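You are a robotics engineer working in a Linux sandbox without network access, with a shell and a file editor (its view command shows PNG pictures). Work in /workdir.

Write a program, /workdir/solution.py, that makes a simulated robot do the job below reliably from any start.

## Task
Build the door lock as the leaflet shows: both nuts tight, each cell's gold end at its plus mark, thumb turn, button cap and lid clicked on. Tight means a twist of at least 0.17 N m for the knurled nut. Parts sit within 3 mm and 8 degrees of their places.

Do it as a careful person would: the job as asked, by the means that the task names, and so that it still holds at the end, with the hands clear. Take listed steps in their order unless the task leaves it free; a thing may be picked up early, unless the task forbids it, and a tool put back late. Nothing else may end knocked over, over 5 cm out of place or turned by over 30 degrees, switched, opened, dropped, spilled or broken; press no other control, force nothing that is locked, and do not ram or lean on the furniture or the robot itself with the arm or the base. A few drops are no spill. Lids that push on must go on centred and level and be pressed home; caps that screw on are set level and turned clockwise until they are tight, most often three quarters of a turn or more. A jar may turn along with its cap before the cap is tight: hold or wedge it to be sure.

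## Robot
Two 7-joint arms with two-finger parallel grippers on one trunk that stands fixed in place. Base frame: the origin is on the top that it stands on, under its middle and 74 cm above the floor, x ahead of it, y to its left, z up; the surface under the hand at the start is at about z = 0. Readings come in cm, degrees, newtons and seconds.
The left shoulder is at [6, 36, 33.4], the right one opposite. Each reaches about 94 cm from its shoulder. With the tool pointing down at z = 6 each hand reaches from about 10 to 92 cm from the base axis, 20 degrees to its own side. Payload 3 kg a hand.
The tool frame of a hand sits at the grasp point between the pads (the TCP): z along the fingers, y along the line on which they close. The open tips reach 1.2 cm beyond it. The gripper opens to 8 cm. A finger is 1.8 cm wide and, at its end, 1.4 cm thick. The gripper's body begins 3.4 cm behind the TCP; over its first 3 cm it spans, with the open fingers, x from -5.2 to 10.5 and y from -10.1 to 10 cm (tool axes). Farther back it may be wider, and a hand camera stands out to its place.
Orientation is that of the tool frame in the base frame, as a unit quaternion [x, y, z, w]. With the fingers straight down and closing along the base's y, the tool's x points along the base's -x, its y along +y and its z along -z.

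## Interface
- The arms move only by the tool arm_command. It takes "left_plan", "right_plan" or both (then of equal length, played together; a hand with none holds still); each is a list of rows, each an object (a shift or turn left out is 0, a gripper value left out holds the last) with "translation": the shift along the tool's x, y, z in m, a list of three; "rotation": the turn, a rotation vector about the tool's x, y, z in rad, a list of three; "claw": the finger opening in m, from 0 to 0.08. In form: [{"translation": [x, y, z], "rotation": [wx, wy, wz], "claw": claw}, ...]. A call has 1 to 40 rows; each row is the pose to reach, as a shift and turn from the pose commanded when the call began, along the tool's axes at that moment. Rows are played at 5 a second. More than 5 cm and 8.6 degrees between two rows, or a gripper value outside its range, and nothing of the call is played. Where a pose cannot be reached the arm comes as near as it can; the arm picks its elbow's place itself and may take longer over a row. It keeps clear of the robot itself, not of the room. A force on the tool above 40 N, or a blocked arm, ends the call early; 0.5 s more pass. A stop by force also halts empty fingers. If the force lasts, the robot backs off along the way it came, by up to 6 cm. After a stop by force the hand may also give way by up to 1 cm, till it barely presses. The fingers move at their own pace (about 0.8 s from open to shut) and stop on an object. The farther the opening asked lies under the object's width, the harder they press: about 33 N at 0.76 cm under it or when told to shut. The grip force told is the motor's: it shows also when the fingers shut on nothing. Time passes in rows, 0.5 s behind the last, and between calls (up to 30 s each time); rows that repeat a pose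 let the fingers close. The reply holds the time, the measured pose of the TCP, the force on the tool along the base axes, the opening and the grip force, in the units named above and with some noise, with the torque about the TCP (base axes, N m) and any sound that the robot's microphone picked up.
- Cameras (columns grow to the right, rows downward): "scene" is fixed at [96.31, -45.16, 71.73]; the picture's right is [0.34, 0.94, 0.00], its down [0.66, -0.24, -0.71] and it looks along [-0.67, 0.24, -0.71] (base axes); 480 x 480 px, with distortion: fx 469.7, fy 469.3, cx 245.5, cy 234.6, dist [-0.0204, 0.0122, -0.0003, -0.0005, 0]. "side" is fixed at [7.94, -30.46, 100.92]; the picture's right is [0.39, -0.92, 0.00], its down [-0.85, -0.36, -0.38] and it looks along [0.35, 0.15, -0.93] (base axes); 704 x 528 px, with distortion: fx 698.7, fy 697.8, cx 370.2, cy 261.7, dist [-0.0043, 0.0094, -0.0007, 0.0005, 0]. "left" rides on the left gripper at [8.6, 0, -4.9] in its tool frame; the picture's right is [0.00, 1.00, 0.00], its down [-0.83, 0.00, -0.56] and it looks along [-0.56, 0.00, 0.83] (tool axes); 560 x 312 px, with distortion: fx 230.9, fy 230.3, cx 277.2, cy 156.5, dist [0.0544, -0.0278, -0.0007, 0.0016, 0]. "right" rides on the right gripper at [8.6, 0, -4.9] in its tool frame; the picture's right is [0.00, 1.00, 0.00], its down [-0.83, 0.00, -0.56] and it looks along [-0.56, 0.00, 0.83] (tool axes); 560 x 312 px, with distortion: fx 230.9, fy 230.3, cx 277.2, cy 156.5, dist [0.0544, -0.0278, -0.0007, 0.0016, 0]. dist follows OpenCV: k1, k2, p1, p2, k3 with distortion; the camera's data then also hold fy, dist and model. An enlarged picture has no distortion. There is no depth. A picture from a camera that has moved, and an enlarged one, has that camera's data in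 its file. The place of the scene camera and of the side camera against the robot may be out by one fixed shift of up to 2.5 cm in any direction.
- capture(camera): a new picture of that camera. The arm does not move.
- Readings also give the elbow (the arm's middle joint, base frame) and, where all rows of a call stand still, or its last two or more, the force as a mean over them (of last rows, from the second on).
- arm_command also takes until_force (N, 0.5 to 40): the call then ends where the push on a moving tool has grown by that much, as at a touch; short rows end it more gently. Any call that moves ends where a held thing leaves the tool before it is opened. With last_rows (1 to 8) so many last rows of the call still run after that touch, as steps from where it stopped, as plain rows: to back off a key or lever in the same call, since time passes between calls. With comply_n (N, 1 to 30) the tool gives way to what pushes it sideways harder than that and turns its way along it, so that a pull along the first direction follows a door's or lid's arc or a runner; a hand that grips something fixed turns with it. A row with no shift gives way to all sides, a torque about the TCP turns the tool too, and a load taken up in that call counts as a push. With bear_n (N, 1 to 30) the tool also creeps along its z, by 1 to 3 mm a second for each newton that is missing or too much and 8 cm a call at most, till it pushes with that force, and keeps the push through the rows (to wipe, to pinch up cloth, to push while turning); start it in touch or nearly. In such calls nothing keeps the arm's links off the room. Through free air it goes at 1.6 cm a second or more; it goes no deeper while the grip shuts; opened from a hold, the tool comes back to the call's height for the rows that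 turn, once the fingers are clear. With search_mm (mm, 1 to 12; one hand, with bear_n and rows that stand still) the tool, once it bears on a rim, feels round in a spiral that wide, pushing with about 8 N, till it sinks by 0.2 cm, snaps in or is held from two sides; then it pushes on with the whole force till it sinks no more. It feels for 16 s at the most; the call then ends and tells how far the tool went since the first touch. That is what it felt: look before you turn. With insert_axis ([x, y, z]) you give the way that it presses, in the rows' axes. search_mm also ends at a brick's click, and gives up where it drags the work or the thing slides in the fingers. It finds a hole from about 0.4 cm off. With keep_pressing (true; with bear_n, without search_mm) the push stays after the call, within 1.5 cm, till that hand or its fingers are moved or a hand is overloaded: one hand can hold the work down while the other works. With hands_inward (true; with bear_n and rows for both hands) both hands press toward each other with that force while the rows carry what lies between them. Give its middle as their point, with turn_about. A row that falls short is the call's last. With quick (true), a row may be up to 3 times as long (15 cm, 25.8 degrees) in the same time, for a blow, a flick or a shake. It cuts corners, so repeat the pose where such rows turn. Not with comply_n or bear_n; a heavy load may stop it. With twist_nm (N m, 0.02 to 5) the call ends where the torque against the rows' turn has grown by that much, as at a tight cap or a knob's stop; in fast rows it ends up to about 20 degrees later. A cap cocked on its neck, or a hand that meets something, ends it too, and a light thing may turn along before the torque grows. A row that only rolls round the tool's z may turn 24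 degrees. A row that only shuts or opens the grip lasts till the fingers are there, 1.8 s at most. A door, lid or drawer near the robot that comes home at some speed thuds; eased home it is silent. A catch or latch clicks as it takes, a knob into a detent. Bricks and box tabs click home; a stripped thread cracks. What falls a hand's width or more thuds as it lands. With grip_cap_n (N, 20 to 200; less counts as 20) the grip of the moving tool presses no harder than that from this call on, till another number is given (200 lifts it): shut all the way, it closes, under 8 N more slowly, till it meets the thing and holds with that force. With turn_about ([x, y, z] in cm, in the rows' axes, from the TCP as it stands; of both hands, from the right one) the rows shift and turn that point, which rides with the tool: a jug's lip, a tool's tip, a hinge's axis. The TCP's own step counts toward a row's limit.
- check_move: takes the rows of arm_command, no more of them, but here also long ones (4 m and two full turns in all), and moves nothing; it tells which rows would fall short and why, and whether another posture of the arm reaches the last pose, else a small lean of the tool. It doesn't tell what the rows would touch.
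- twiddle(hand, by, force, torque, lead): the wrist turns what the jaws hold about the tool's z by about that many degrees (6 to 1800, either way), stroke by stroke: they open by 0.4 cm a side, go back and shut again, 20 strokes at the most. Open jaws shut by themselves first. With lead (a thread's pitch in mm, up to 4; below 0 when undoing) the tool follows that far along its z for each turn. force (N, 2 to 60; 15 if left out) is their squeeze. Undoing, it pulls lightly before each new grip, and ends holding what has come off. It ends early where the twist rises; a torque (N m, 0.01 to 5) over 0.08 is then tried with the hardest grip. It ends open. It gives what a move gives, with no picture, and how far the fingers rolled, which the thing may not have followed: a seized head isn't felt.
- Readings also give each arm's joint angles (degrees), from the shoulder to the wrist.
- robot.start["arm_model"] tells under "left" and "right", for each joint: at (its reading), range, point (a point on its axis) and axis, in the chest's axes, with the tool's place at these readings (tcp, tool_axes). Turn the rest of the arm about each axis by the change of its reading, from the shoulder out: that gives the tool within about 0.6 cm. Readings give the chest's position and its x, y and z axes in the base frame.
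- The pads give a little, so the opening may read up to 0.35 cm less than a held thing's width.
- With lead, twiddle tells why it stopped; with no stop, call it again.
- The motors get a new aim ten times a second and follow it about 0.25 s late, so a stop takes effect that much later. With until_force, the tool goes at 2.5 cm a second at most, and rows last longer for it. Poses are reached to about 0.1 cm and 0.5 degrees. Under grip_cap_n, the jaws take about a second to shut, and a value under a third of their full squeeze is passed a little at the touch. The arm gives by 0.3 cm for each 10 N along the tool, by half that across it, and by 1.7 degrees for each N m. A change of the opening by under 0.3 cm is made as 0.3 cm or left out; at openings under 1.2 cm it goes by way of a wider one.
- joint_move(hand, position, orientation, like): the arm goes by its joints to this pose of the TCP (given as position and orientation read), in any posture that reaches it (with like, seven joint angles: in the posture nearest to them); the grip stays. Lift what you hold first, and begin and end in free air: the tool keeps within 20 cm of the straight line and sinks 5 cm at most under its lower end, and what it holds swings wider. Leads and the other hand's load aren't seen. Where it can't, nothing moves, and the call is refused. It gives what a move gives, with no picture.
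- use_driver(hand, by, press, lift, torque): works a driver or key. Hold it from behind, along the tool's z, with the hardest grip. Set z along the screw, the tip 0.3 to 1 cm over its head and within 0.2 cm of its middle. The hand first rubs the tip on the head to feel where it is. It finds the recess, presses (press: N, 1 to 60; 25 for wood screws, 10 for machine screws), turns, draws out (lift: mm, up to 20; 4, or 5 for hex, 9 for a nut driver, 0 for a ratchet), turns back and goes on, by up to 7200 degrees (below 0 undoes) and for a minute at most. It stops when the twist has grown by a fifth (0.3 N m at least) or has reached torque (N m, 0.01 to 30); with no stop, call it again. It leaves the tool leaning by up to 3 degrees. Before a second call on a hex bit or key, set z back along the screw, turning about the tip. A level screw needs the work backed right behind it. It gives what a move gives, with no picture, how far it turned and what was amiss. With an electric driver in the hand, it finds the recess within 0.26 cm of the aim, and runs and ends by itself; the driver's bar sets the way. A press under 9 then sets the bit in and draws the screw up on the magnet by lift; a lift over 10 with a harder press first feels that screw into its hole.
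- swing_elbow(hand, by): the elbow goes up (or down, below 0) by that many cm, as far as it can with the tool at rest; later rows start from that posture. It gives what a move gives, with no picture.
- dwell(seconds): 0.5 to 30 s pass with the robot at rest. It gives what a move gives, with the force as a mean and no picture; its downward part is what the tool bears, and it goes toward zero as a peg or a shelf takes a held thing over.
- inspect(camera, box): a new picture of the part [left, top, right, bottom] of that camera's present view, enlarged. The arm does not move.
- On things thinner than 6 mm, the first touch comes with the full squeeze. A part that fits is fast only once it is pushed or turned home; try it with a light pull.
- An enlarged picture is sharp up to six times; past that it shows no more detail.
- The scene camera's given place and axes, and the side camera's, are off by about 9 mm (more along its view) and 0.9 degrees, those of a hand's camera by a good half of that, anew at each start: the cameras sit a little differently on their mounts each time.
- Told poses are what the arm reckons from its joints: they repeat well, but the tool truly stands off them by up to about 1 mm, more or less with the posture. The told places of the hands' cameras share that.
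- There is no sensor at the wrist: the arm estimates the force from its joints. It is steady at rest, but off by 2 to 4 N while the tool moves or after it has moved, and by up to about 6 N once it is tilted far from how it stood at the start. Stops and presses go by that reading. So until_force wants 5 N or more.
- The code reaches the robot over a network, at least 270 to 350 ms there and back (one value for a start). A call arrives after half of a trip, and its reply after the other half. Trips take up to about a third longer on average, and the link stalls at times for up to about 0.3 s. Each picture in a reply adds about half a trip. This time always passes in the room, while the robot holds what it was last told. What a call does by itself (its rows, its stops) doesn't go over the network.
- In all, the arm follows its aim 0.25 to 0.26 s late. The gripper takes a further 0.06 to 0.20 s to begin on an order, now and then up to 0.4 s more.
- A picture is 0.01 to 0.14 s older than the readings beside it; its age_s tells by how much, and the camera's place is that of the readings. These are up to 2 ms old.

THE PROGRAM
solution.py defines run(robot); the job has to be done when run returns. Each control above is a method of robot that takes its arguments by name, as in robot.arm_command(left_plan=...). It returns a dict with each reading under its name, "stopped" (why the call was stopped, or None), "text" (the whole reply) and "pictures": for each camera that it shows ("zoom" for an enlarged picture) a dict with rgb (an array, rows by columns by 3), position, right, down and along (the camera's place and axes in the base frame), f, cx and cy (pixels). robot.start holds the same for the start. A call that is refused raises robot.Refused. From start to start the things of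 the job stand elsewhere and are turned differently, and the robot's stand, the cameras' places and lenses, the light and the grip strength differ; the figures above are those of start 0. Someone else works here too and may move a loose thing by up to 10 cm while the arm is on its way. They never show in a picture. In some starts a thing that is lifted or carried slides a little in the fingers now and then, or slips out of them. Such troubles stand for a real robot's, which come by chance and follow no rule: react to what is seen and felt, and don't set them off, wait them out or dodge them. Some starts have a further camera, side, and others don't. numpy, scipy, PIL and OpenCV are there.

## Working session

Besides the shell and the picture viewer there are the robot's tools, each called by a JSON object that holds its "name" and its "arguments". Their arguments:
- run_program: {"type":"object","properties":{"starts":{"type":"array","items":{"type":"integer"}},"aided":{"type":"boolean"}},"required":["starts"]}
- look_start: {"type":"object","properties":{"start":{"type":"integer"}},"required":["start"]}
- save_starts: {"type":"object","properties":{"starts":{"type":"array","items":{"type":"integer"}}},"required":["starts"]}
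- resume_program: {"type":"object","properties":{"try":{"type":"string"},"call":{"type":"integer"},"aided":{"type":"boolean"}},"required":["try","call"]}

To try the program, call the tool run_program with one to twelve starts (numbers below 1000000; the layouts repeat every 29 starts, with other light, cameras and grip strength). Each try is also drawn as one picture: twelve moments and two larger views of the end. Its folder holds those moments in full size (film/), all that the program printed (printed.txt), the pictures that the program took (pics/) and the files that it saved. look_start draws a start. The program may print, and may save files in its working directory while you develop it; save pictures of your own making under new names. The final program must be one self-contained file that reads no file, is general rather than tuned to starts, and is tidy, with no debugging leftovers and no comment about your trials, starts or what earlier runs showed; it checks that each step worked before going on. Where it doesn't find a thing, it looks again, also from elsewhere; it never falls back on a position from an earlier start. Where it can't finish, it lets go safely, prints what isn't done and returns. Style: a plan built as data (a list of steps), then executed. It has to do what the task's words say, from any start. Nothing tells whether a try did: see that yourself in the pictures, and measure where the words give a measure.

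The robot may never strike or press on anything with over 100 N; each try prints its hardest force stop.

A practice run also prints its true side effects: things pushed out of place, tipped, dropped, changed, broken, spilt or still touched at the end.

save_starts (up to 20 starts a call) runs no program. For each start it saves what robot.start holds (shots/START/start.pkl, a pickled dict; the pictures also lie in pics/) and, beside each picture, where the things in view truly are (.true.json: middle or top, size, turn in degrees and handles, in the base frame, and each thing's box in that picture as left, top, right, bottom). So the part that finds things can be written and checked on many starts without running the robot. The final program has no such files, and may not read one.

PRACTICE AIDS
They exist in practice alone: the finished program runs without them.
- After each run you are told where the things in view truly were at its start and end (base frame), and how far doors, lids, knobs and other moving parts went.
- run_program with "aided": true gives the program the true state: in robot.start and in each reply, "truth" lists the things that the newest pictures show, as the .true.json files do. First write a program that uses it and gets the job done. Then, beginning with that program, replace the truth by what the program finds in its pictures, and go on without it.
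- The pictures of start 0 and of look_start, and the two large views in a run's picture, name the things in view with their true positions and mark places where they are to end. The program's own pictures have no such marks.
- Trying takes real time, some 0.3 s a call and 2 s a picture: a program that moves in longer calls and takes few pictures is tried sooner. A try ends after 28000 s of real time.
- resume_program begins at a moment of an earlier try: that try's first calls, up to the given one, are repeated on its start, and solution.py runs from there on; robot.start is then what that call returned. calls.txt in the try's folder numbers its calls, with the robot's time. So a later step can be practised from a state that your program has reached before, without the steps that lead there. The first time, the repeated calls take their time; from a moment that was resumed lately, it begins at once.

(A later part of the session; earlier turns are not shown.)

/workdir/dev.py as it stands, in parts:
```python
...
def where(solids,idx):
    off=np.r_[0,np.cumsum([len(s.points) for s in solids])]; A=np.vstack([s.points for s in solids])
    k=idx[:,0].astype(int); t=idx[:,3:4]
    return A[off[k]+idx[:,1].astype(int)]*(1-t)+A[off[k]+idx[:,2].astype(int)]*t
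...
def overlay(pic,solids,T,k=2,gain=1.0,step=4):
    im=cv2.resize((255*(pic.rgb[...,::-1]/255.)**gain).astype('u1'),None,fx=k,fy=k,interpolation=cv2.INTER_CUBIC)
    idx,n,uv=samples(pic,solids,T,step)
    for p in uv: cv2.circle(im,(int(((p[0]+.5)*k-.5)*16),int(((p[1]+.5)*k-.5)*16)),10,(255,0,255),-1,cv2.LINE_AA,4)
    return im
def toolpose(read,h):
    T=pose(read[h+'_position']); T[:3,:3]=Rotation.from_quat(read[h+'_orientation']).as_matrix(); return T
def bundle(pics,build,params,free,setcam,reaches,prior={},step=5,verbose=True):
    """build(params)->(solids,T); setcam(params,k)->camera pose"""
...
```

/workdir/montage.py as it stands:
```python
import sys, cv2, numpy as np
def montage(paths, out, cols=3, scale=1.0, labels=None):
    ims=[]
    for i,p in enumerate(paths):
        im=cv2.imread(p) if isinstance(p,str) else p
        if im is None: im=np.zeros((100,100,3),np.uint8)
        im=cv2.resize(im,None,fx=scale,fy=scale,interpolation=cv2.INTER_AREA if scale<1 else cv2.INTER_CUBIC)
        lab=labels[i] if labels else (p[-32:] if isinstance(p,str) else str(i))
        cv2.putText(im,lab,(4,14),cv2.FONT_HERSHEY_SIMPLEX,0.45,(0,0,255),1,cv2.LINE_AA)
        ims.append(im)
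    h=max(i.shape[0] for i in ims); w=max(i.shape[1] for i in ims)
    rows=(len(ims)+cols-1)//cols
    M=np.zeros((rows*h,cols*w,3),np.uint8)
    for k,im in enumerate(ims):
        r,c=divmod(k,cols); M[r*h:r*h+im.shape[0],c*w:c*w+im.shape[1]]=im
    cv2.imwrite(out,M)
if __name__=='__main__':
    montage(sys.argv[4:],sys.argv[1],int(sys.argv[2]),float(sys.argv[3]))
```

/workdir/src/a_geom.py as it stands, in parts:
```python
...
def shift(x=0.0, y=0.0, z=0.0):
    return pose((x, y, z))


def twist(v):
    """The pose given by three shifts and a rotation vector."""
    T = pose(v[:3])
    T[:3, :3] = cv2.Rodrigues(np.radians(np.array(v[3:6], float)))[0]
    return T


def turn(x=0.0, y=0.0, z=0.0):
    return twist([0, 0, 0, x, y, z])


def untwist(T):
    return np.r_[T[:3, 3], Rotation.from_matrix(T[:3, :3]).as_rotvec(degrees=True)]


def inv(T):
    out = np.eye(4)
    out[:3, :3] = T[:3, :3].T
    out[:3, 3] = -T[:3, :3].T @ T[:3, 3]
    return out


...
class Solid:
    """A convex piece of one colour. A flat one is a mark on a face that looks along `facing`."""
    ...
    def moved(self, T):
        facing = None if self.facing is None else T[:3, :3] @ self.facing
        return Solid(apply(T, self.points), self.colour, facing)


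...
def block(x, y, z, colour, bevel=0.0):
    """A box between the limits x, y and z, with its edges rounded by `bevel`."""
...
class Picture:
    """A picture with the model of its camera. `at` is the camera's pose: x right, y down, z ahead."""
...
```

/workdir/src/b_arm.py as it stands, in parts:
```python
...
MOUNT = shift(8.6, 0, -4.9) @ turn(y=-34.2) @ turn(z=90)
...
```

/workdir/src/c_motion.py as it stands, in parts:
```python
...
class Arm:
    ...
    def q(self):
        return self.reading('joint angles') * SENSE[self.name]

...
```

View /workdir/view/a.png

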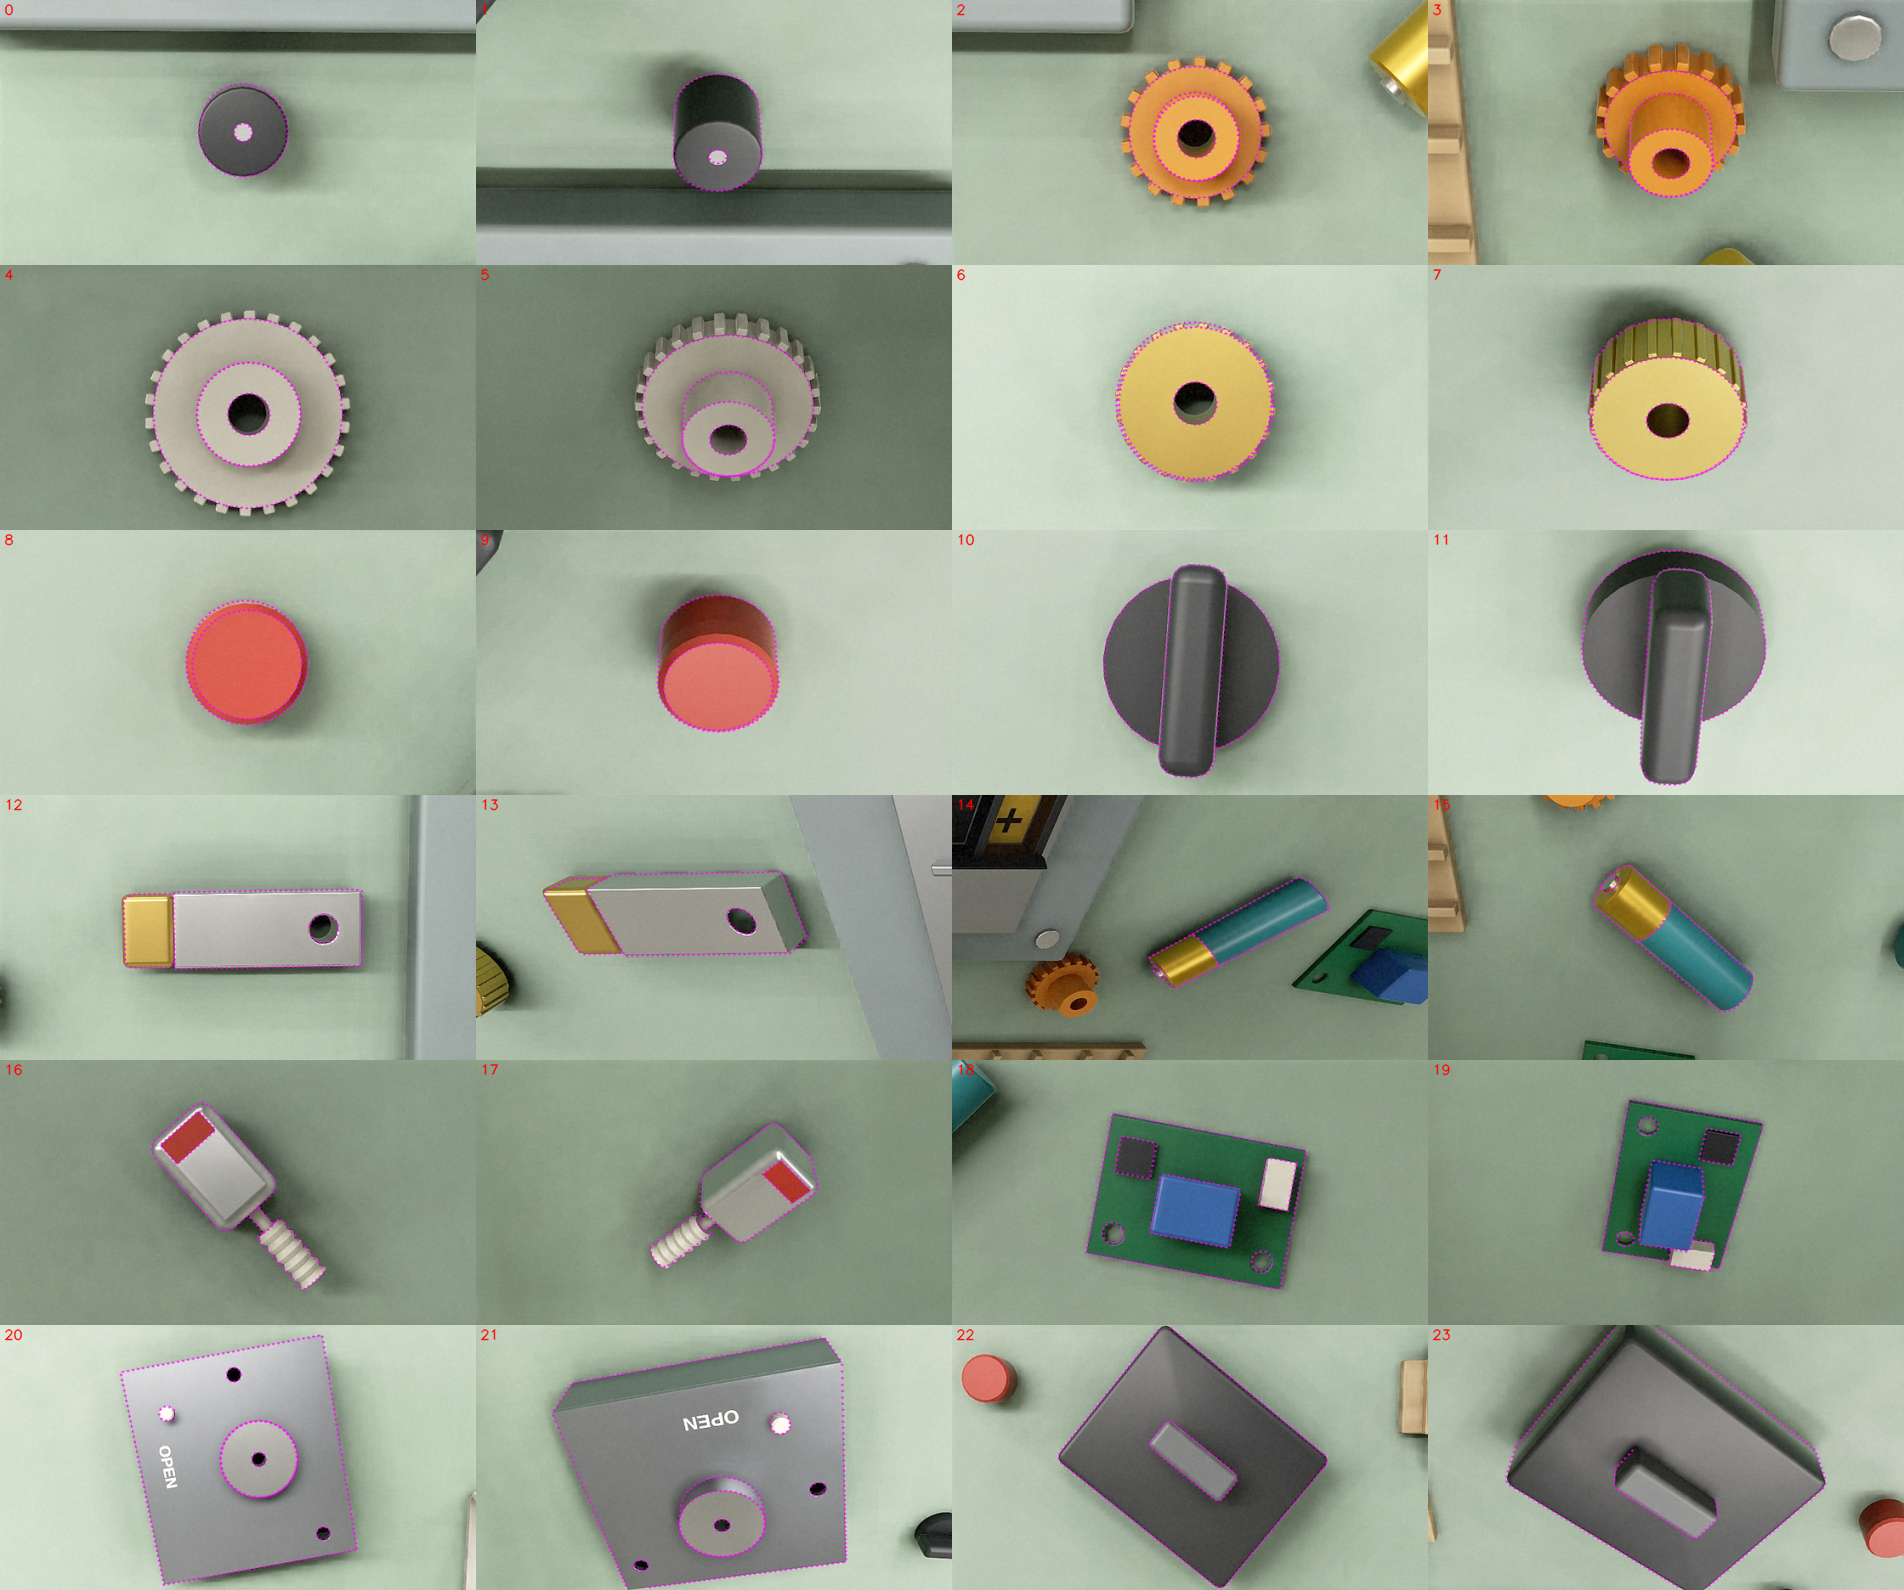

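```bash
cd /workdir; cat fitplate.py | head -40; python - <<'E'
from dev import *
L=pickle.load(open('runs/006_start1/log.pkl','rb'))
print([(i,None if l['box'] is None else np.round(l['box']).tolist(),np.round(l['pic']['along'],1).tolist()) for i,l in enumerate(L[:29]) if i in(0,1,2,3,4,5,6,7,8,9,10,11,12,13,14)])
g=lambda l:(255*(l['pic']['rgb'][...,::-1]/255.)**.55).astype('u1')
montage([g(L[i]) for i in(1,2,3,6,7,8,11,12,13)],'view/a.png',3,1.1,[str(i) for i in(1,2,3,6,7,8,11,12,13)])
E
```

```text
from dev import *
L=pickle.load(open('runs/006_start1/log.pkl','rb'))[:29]
pics=[Picture(l['pic']) for l in L]
view=np.cumsum([l['box'] is None for l in L])-1
P=dict(px=31.0,py=-23.7,pyaw=-90,pz=0,sx0=-13.3,sx1=13.7,sy=7.5,sz=.8,scx0=-12.3,scx1=12.7,scy=6.5,scr=.4,scz=.9,lx=10.8,ly=6,lz=1.1,
 hx0=-10.15,hx1=-2.6,hy=3.0,hyi=2.65,hz=2.2,hdz=1.8,c0=-9.1,cp=1.8,pl0=.9,pl1=2.5,plw=.7,plz=1.15,rx=6.85,ry=4.27,ro=1.05,ri=.73,rz=1.5,
 mx0=-.74,mx1=2.75,my0=1.92,my1=4.48,mt=.3,ml=.9,mz=1.6,bx0=-.3,bx1=2.9,by0=-2.28,by1=-1.68,bz=1.6,p0x=-.62,p1x=3.2,ppy=-4.42,pr=.4,pzs=1.6,ppr=.15,ppz=2.2,
 dx=6.44,dy=-2.38,dr=.3,dz=2.0,gx0=9.1,gx1=10.1,gyi=1.05,gyo=1.35,gz=1.7,
 ax=-.75,ay=.6,Bx=9.42,By=4.14,ar=.45,az=4.2,atr=.3,atz=5.5,Sx=4.23,Sy=1.0,Sr=.6,Sz=1.6,Str=.3,Stz=6.2,qx=7.15,qy=1.74,qr=.5,qz=1.6,qtr=.25,qtz=3.2,bev=.08)
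for k in range(6): P[f'm{k}']=0
for v in range(6):
    for k in range(6): P[f'v{v}_{k}']=0
def build(q):
    g=type('o',(),q); z=g.lz
    S=[block((g.sx0,g.sx1),(-g.sy,g.sy),(0,g.sz),'a',.1),block((-g.lx,g.lx),(-g.ly,g.ly),(g.sz,z),'a')]
    S+=[rod(x,y,(g.sz,g.scz),g.scr,'a') for x in(g.scx0,g.scx1) for y in(-g.scy,g.scy)]
    for s in(-1,1):
        S.append(Solid([(x,s*y,zz) for x in(g.hx0,g.hx1) for y,zz in((g.hy,z),(g.hy,g.hz),(g.hyi,z),(g.hyi,g.hz-.3))],'k'))
        S.append(block((g.gx0,g.gx1),sorted((g.dy+s*g.gyi,g.dy+s*g.gyo)),(z,g.gz),'a'))
    S+=[block((g.hx0,g.hx0+.3),(-g.hyi,g.hyi),(z,g.hdz),'k'),block((g.hx1-.3,g.hx1),(-g.hyi,g.hyi),(z,g.hdz),'k')]
    S+=[block((g.c0+(k+.5)*g.cp-.15,g.c0+(k+.5)*g.cp+.15),(-g.hyi,g.hyi),(z,g.hdz),'k') for k in range(3)]
    S+=[patch((g.c0+k*g.cp-g.plw,g.c0+k*g.cp+g.plw),((-1)**k*g.pl0,(-1)**k*g.pl1),g.plz,'g') for k in range(4)]
    S+=[rod(g.rx,g.ry,(z,g.rz),g.ro,'k'),disc(g.rx,g.ry,g.rz,g.ri,'a')]
    for x,s in((g.mx0,1),(g.mx1,-1)):
        S.append(block(sorted((x,x+s*g.mt)),(g.my0,g.my1),(z,g.mz),'k'))
        S+=[block(sorted((x+s*g.mt,x+s*g.ml)),y,(z,g.mz),'k') for y in((g.my0,g.my0+g.mt),(g.my1-g.mt,g.my1))]
    S.append(block((g.bx0,g.bx1),(g.by0,g.by1),(z,g.bz),'k'))
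    for x in(g.p0x,g.p1x): S+=[rod(x,g.ppy,(z,g.pzs),g.pr,'g'),rod(x,g.ppy,(g.pzs,g.ppz),g.ppr,'g',.05)]
    def post(x,y,z0,z1,r): return [rod(x,y,(z0,z1),r,'a',g.bev),disc(x,y,z1,r-g.bev,'a')]
    S+=post(g.dx,g.dy,z,g.dz,g.dr)
    for x,y in((g.ax,g.ay),(g.Bx,g.By)): S+=[rod(x,y,(z,g.az),g.ar,'a')]+post(x,y,g.az,g.atz,g.atr)
    S+=[rod(g.Sx,g.Sy,(z,g.Sz),g.Sr,'a')]+post(g.Sx,g.Sy,g.Sz,g.Stz,g.Str)+[rod(g.qx,g.qy,(z,g.qz),g.qr,'a')]+post(g.qx,g.qy,g.qz,g.qtz,g.qtr)
    return S,pose((g.px,g.py,g.pz),g.pyaw)
NOM=np.eye(4); a=np.arctan2(.5623,.8269); NOM[:3,:3]=np.array([[0,1,0],[-np.cos(a),0,-np.sin(a)],[-np.sin(a),0,np.cos(a)]]).T; NOM[:3,3]=[8.6,0,-4.9]
MODE='cam'
def setcam(q,k):
    base=pics[k].told if MODE=='cam' else toolpose(L[k]['read'],'right')@NOM
    return base@twist([q[f'm{i}']+q[f'v{view[k]}_{i}'] for i in range(6)])
if __name__=='__main__':
    fixed=['px','py','pyaw']+[f'm{k}' for k in range(6)]
[(0, None, [0.0, 0.0, -1.0]), (1, [110.0, 57.0, 297.0, 161.0], [0.0, 0.0, -1.0]), (2, [257.0, 58.0, 443.0, 162.0], [0.0, 0.0, -1.0]), (3, [110.0, 104.0, 297.0, 208.0], [0.0, 0.0, -1.0]), (4, [256.0, 105.0, 443.0, 209.0], [0.0, 0.0, -1.0]), (5, [110.0, 152.0, 297.0, 256.0], [0.0, 0.0, -1.0]), (6, [256.0, 152.0, 443.0, 256.0], [0.0, 0.0, -1.0]), (7, None, [0.4, -0.0, -0.9]), (8, [109.0, 69.0, 296.0, 173.0], [0.4, -0.0, -0.9]), (9, [261.0, 69.0, 447.0, 173.0], [0.4, -0.0, -0.9]), (10, [120.0, 141.0, 306.0, 245.0], [0.4, -0.0, -0.9]), (11, [250.0, 141.0, 437.0, 245.0], [0.4, -0.0, -0.9]), (12, None, [-0.0, 0.6, -0.8]), (13, [169.0, 6.0, 384.0, 126.0], [-0.0, 0.6, -0.8]), (14, [169.0, 97.0, 384.0, 217.0], [-0.0, 0.6, -0.8])]
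```

View /workdir/view/a.png

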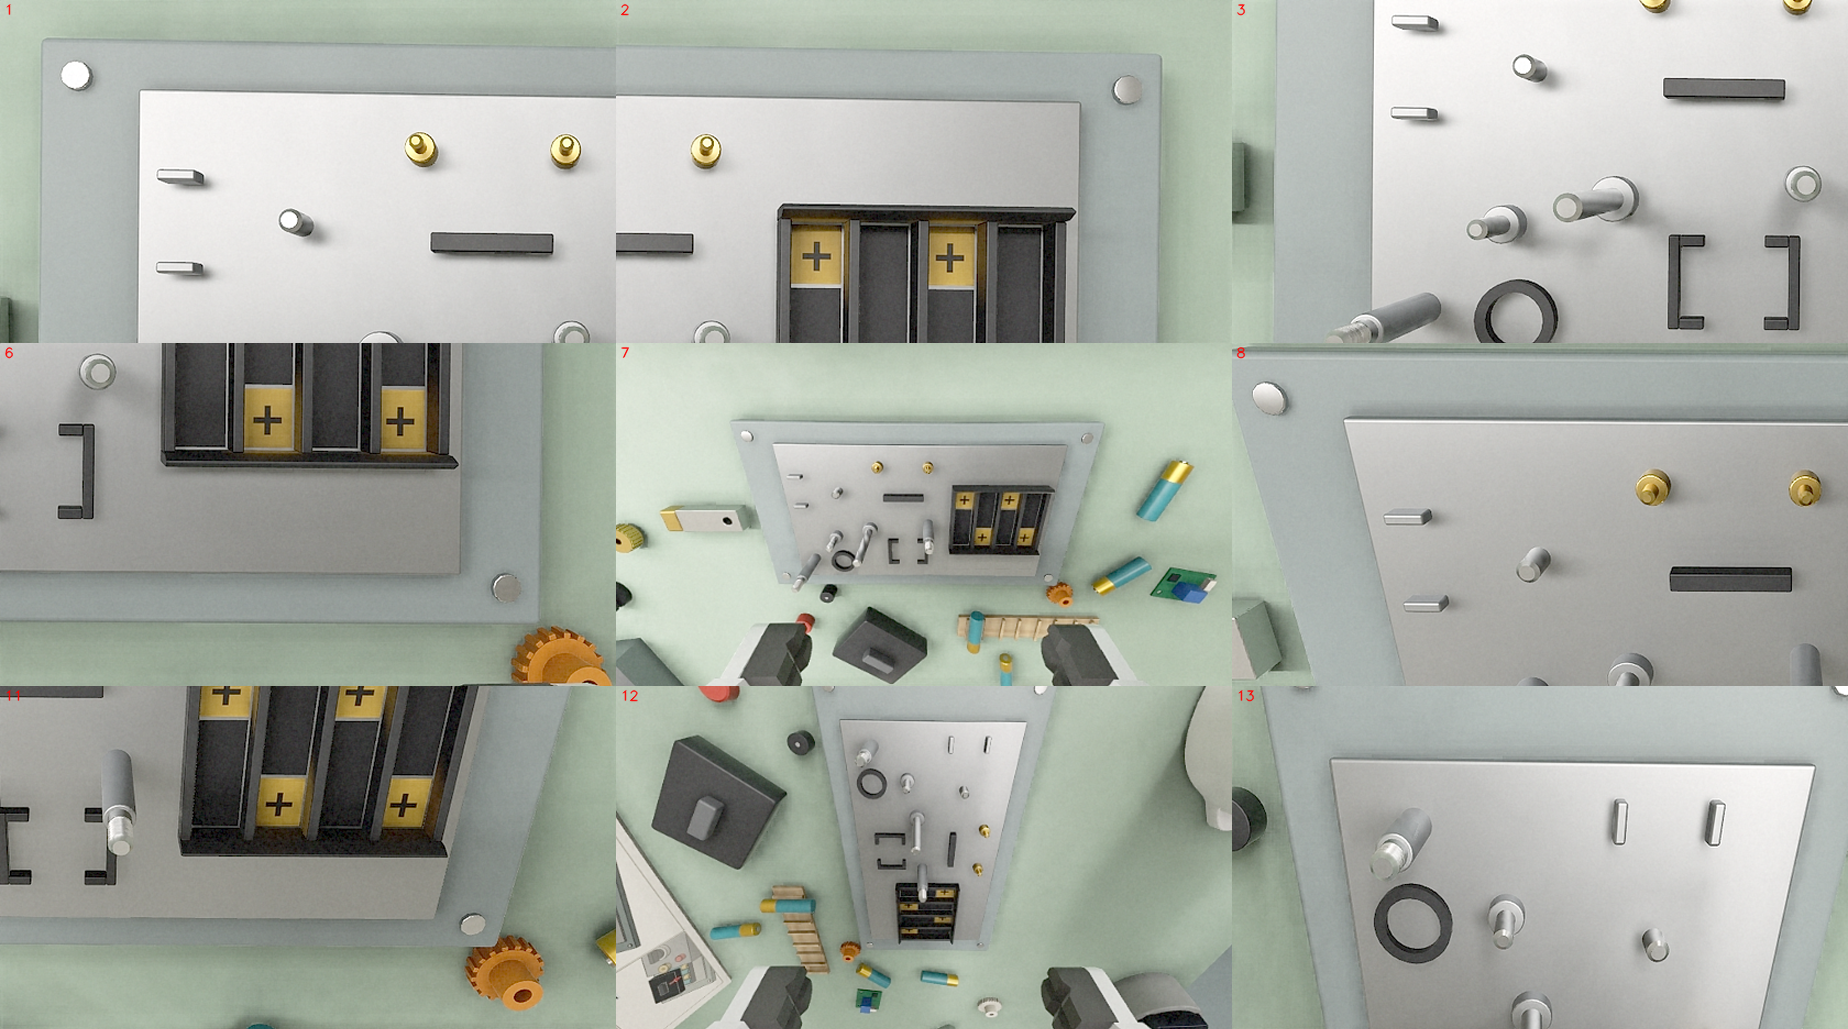

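```bash
cd /workdir; cat > t_fing.py <<'E'
from dev import *
exec(open('src/b_arm.py').read())
L=pickle.load(open('runs/008_start1/log.pkl','rb')); f=[l for l in L if l['tag'].startswith('fingers')]
D=twist([-.274,-.372,1.271,-.043,.395,-.343])
ims=[]
for i in(0,3,5,9):
    p=Picture(f[i]['pic'],MOUNT@D); w=f[i]['read']['right_gripper_width']
    S=[block((-.9,.9),sorted((s*w/2,s*(w/2+1.4))),(-1.2,1.2),'') for s in(-1,1)]
    ims.append(overlay(p,S,np.eye(4),3,.6,3)[3*130:])
    print(np.round(untwist(inv(toolpose(f[i]['read'],'right')@MOUNT)@p.told),2))
montage(ims,'view/a.png',1,.8)
E
python t_fing.py
```

```text
[-0.03 -0.08 -0.06 -0.08 -0.03  0.03]
[-0.04 -0.07 -0.05 -0.08 -0.03  0.03]
[-0.04 -0.08 -0.04 -0.08 -0.02  0.02]
[-0.04 -0.07 -0.05 -0.09 -0.03  0.03]
```

View /workdir/view/a.png

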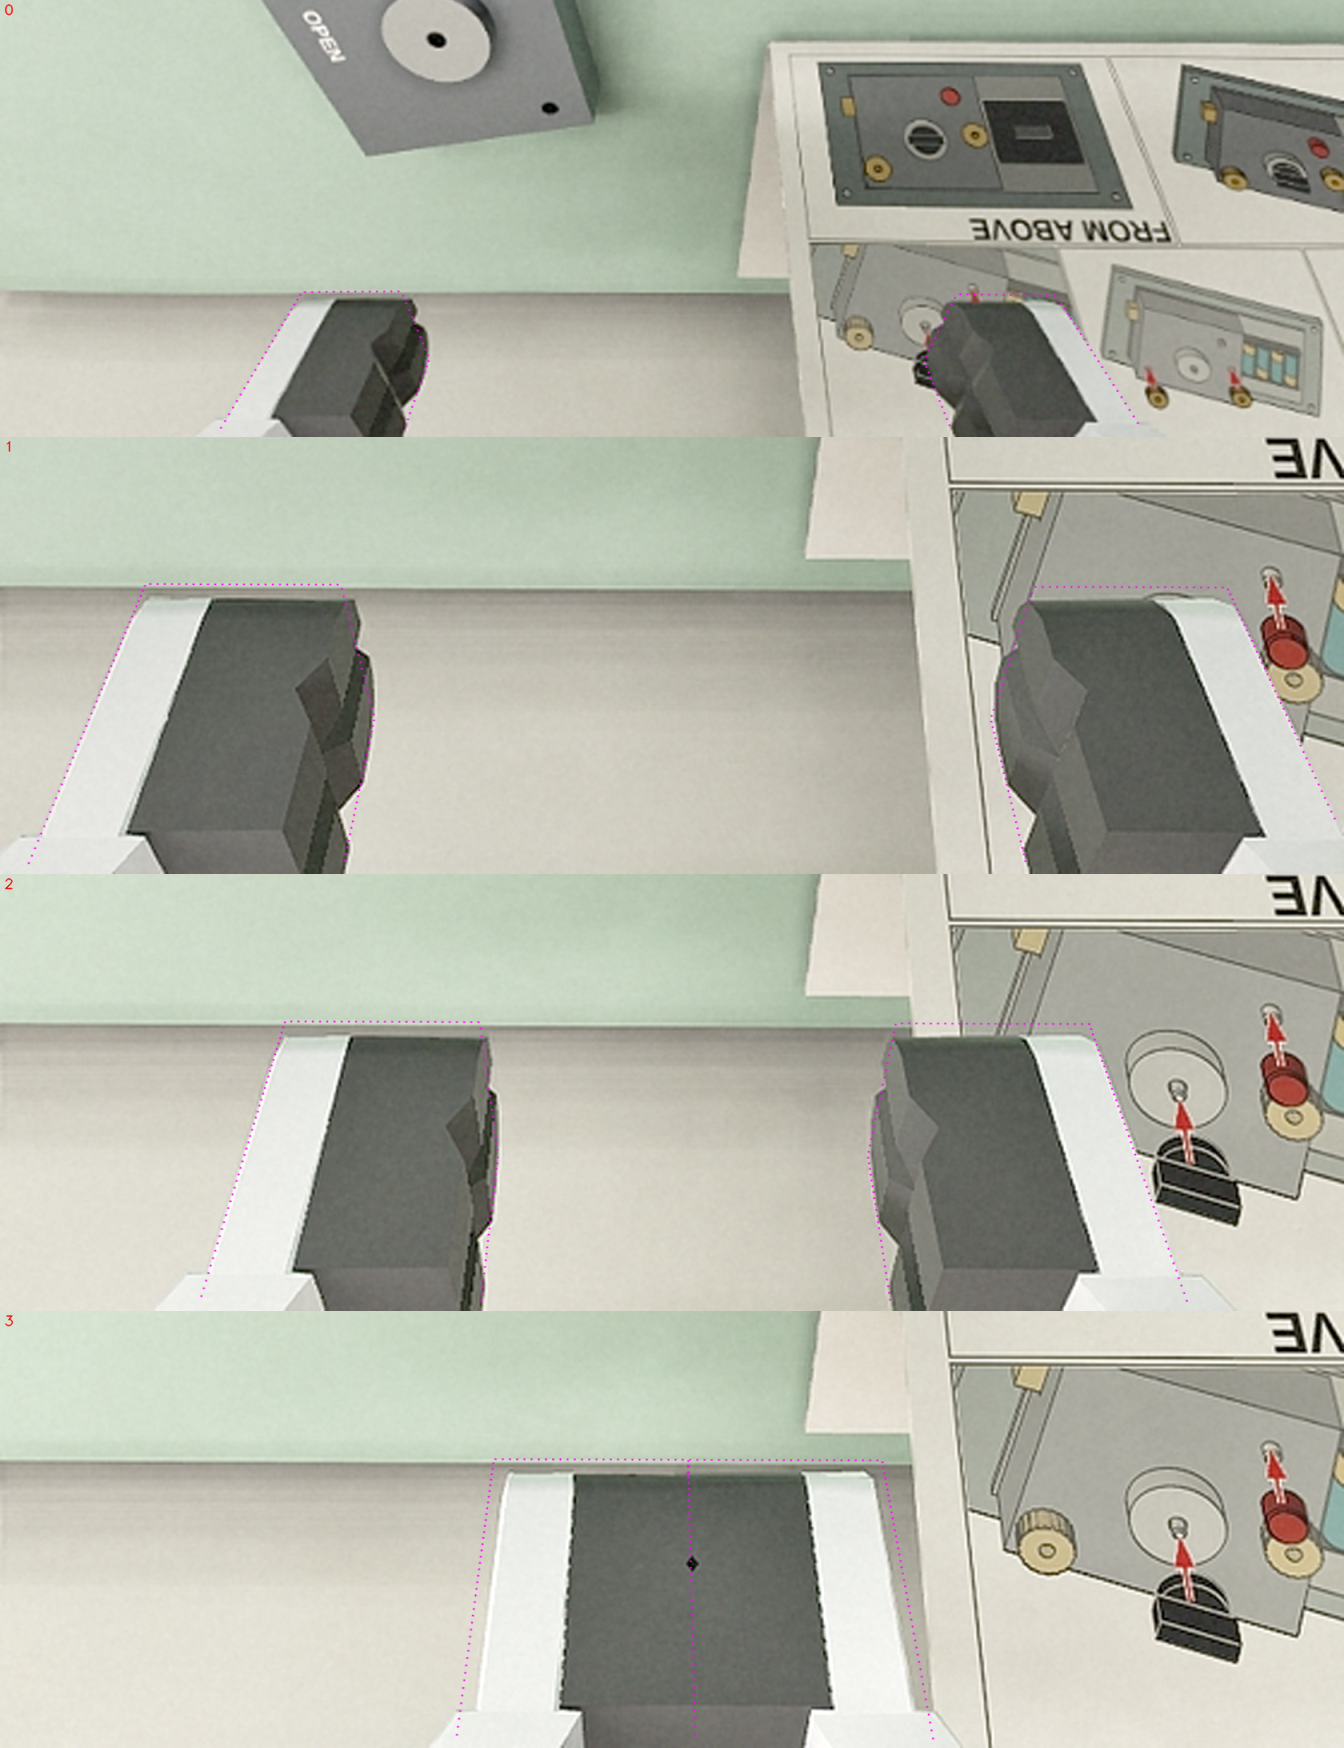

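```bash
cd /workdir; cat > t_fing2.py <<'E'
from dev import *
import types
exec(open('src/b_arm.py').read())
L=pickle.load(open('runs/008_start1/log.pkl','rb')); f=[l for l in L if l['tag'].startswith('fingers')]
D=twist([-.274,-.372,1.271,-.043,.395,-.343])
# all openings in one model: each picture sees only its own pair (others shifted away)
use=(0,3,5,7); pics=[Picture(f[i]['pic']) for i in use]; W=[f[i]['read']['right_gripper_width'] for i in use]
def fingers(w,g):
    S=[]
    for s in(-1,1):
        S.append(Solid([(g.x,s*(w/2+y),z) for y in(g.a,g.b) for z in(g.z0,g.z1)],'',(1,0,0)))
        S.append(Solid([(g.x,s*(w/2+y),z) for y in(g.c,g.a) for z in(g.z2,g.z1)],'',(1,0,0)))
    return S
def build(q):
    g=types.SimpleNamespace(**q); return [s.moved(shift(z=-300*k)) for k,w in enumerate(W) for s in fingers(w,g)],np.eye(4)
cam=lambda q,k:shift(q['dx'],q['dy'],q['dz']-300*k)@turn(q['rx'],0,q['rz'])@MOUNT@D
import dev
_s=dev.samples
def s2(p,solids,T,step):
    idx,n,uv=_s(p,solids,T,step); k=pics.index(p); ok=(idx[:,0]//4==k)
    P=where(solids,idx); ok&=np.abs(P[:,1])>W[k]/2+.3
    return idx[ok],n[ok],uv[ok]
dev.samples=s2
for free in (['x','a','b','z0','z1','z2','dy','rx','rz'],):
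    P=dict(x=.88,a=.95,b=1.4,c=.1,z0=-.6,z1=1.08,z2=-.55,dx=0,dy=0,dz=0,rx=0,rz=0)
    bundle(pics,build,P,free,cam,[.15,.1,.08,.05,.04],step=3); print({k:round(float(v),3) for k,v in P.items()})
ims=[overlay(Picture(f[i]['pic'],cam(P,0)),fingers(w,types.SimpleNamespace(**P)),np.eye(4),3,.6,3)[3*180:] for i,w in list(zip(use,W))[1:3]]
montage(ims,'view/a.png',1,.8)
E
python t_fing2.py
```

```text
reach 0.15 n 696 median px 0.18
reach 0.1 n 893 median px 0.314
reach 0.08 n 895 median px 0.151
reach 0.05 n 891 median px 0.139
reach 0.04 n 889 median px 0.145
{'x': 0.861, 'a': 0.936, 'b': 1.433, 'c': 0.1, 'z0': -0.531, 'z1': 1.116, 'z2': -0.553, 'dx': 0.0, 'dy': -0.015, 'dz': 0.0, 'rx': -0.129, 'rz': 0.016}Traceback (most recent call last):
  File "/workdir/t_fing2.py", line 27, in <module>
    ims=[overlay(Picture(f[i]['pic'],cam(P,0)),fingers(w,types.SimpleNamespace(**P)),np.eye(4),3,.6,3)[3*180:] for i,w in list(zip(use,W))[1:3]]
         ~~~~~~~^^^^^^^^^^^^^^^^^^^^^^^^^^^^^^^^^^^^^^^^^^^^^^^^^^^^^^^^^^^^^^^^^^^^^^^^^^^^^^^^^^^^^^
  File "/workdir/dev.py", line 34, in overlay
    idx,n,uv=samples(pic,solids,T,step)
             ~~~~~~~^^^^^^^^^^^^^^^^^^^
  File "/workdir/t_fing2.py", line 20, in s2
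    idx,n,uv=_s(p,solids,T,step); k=pics.index(p); ok=(idx[:,0]//4==k)
                                    ~~~~~~~~~~^^^
ValueError: <dev.Picture object at 0x7f2aa5955220> is not in list
```

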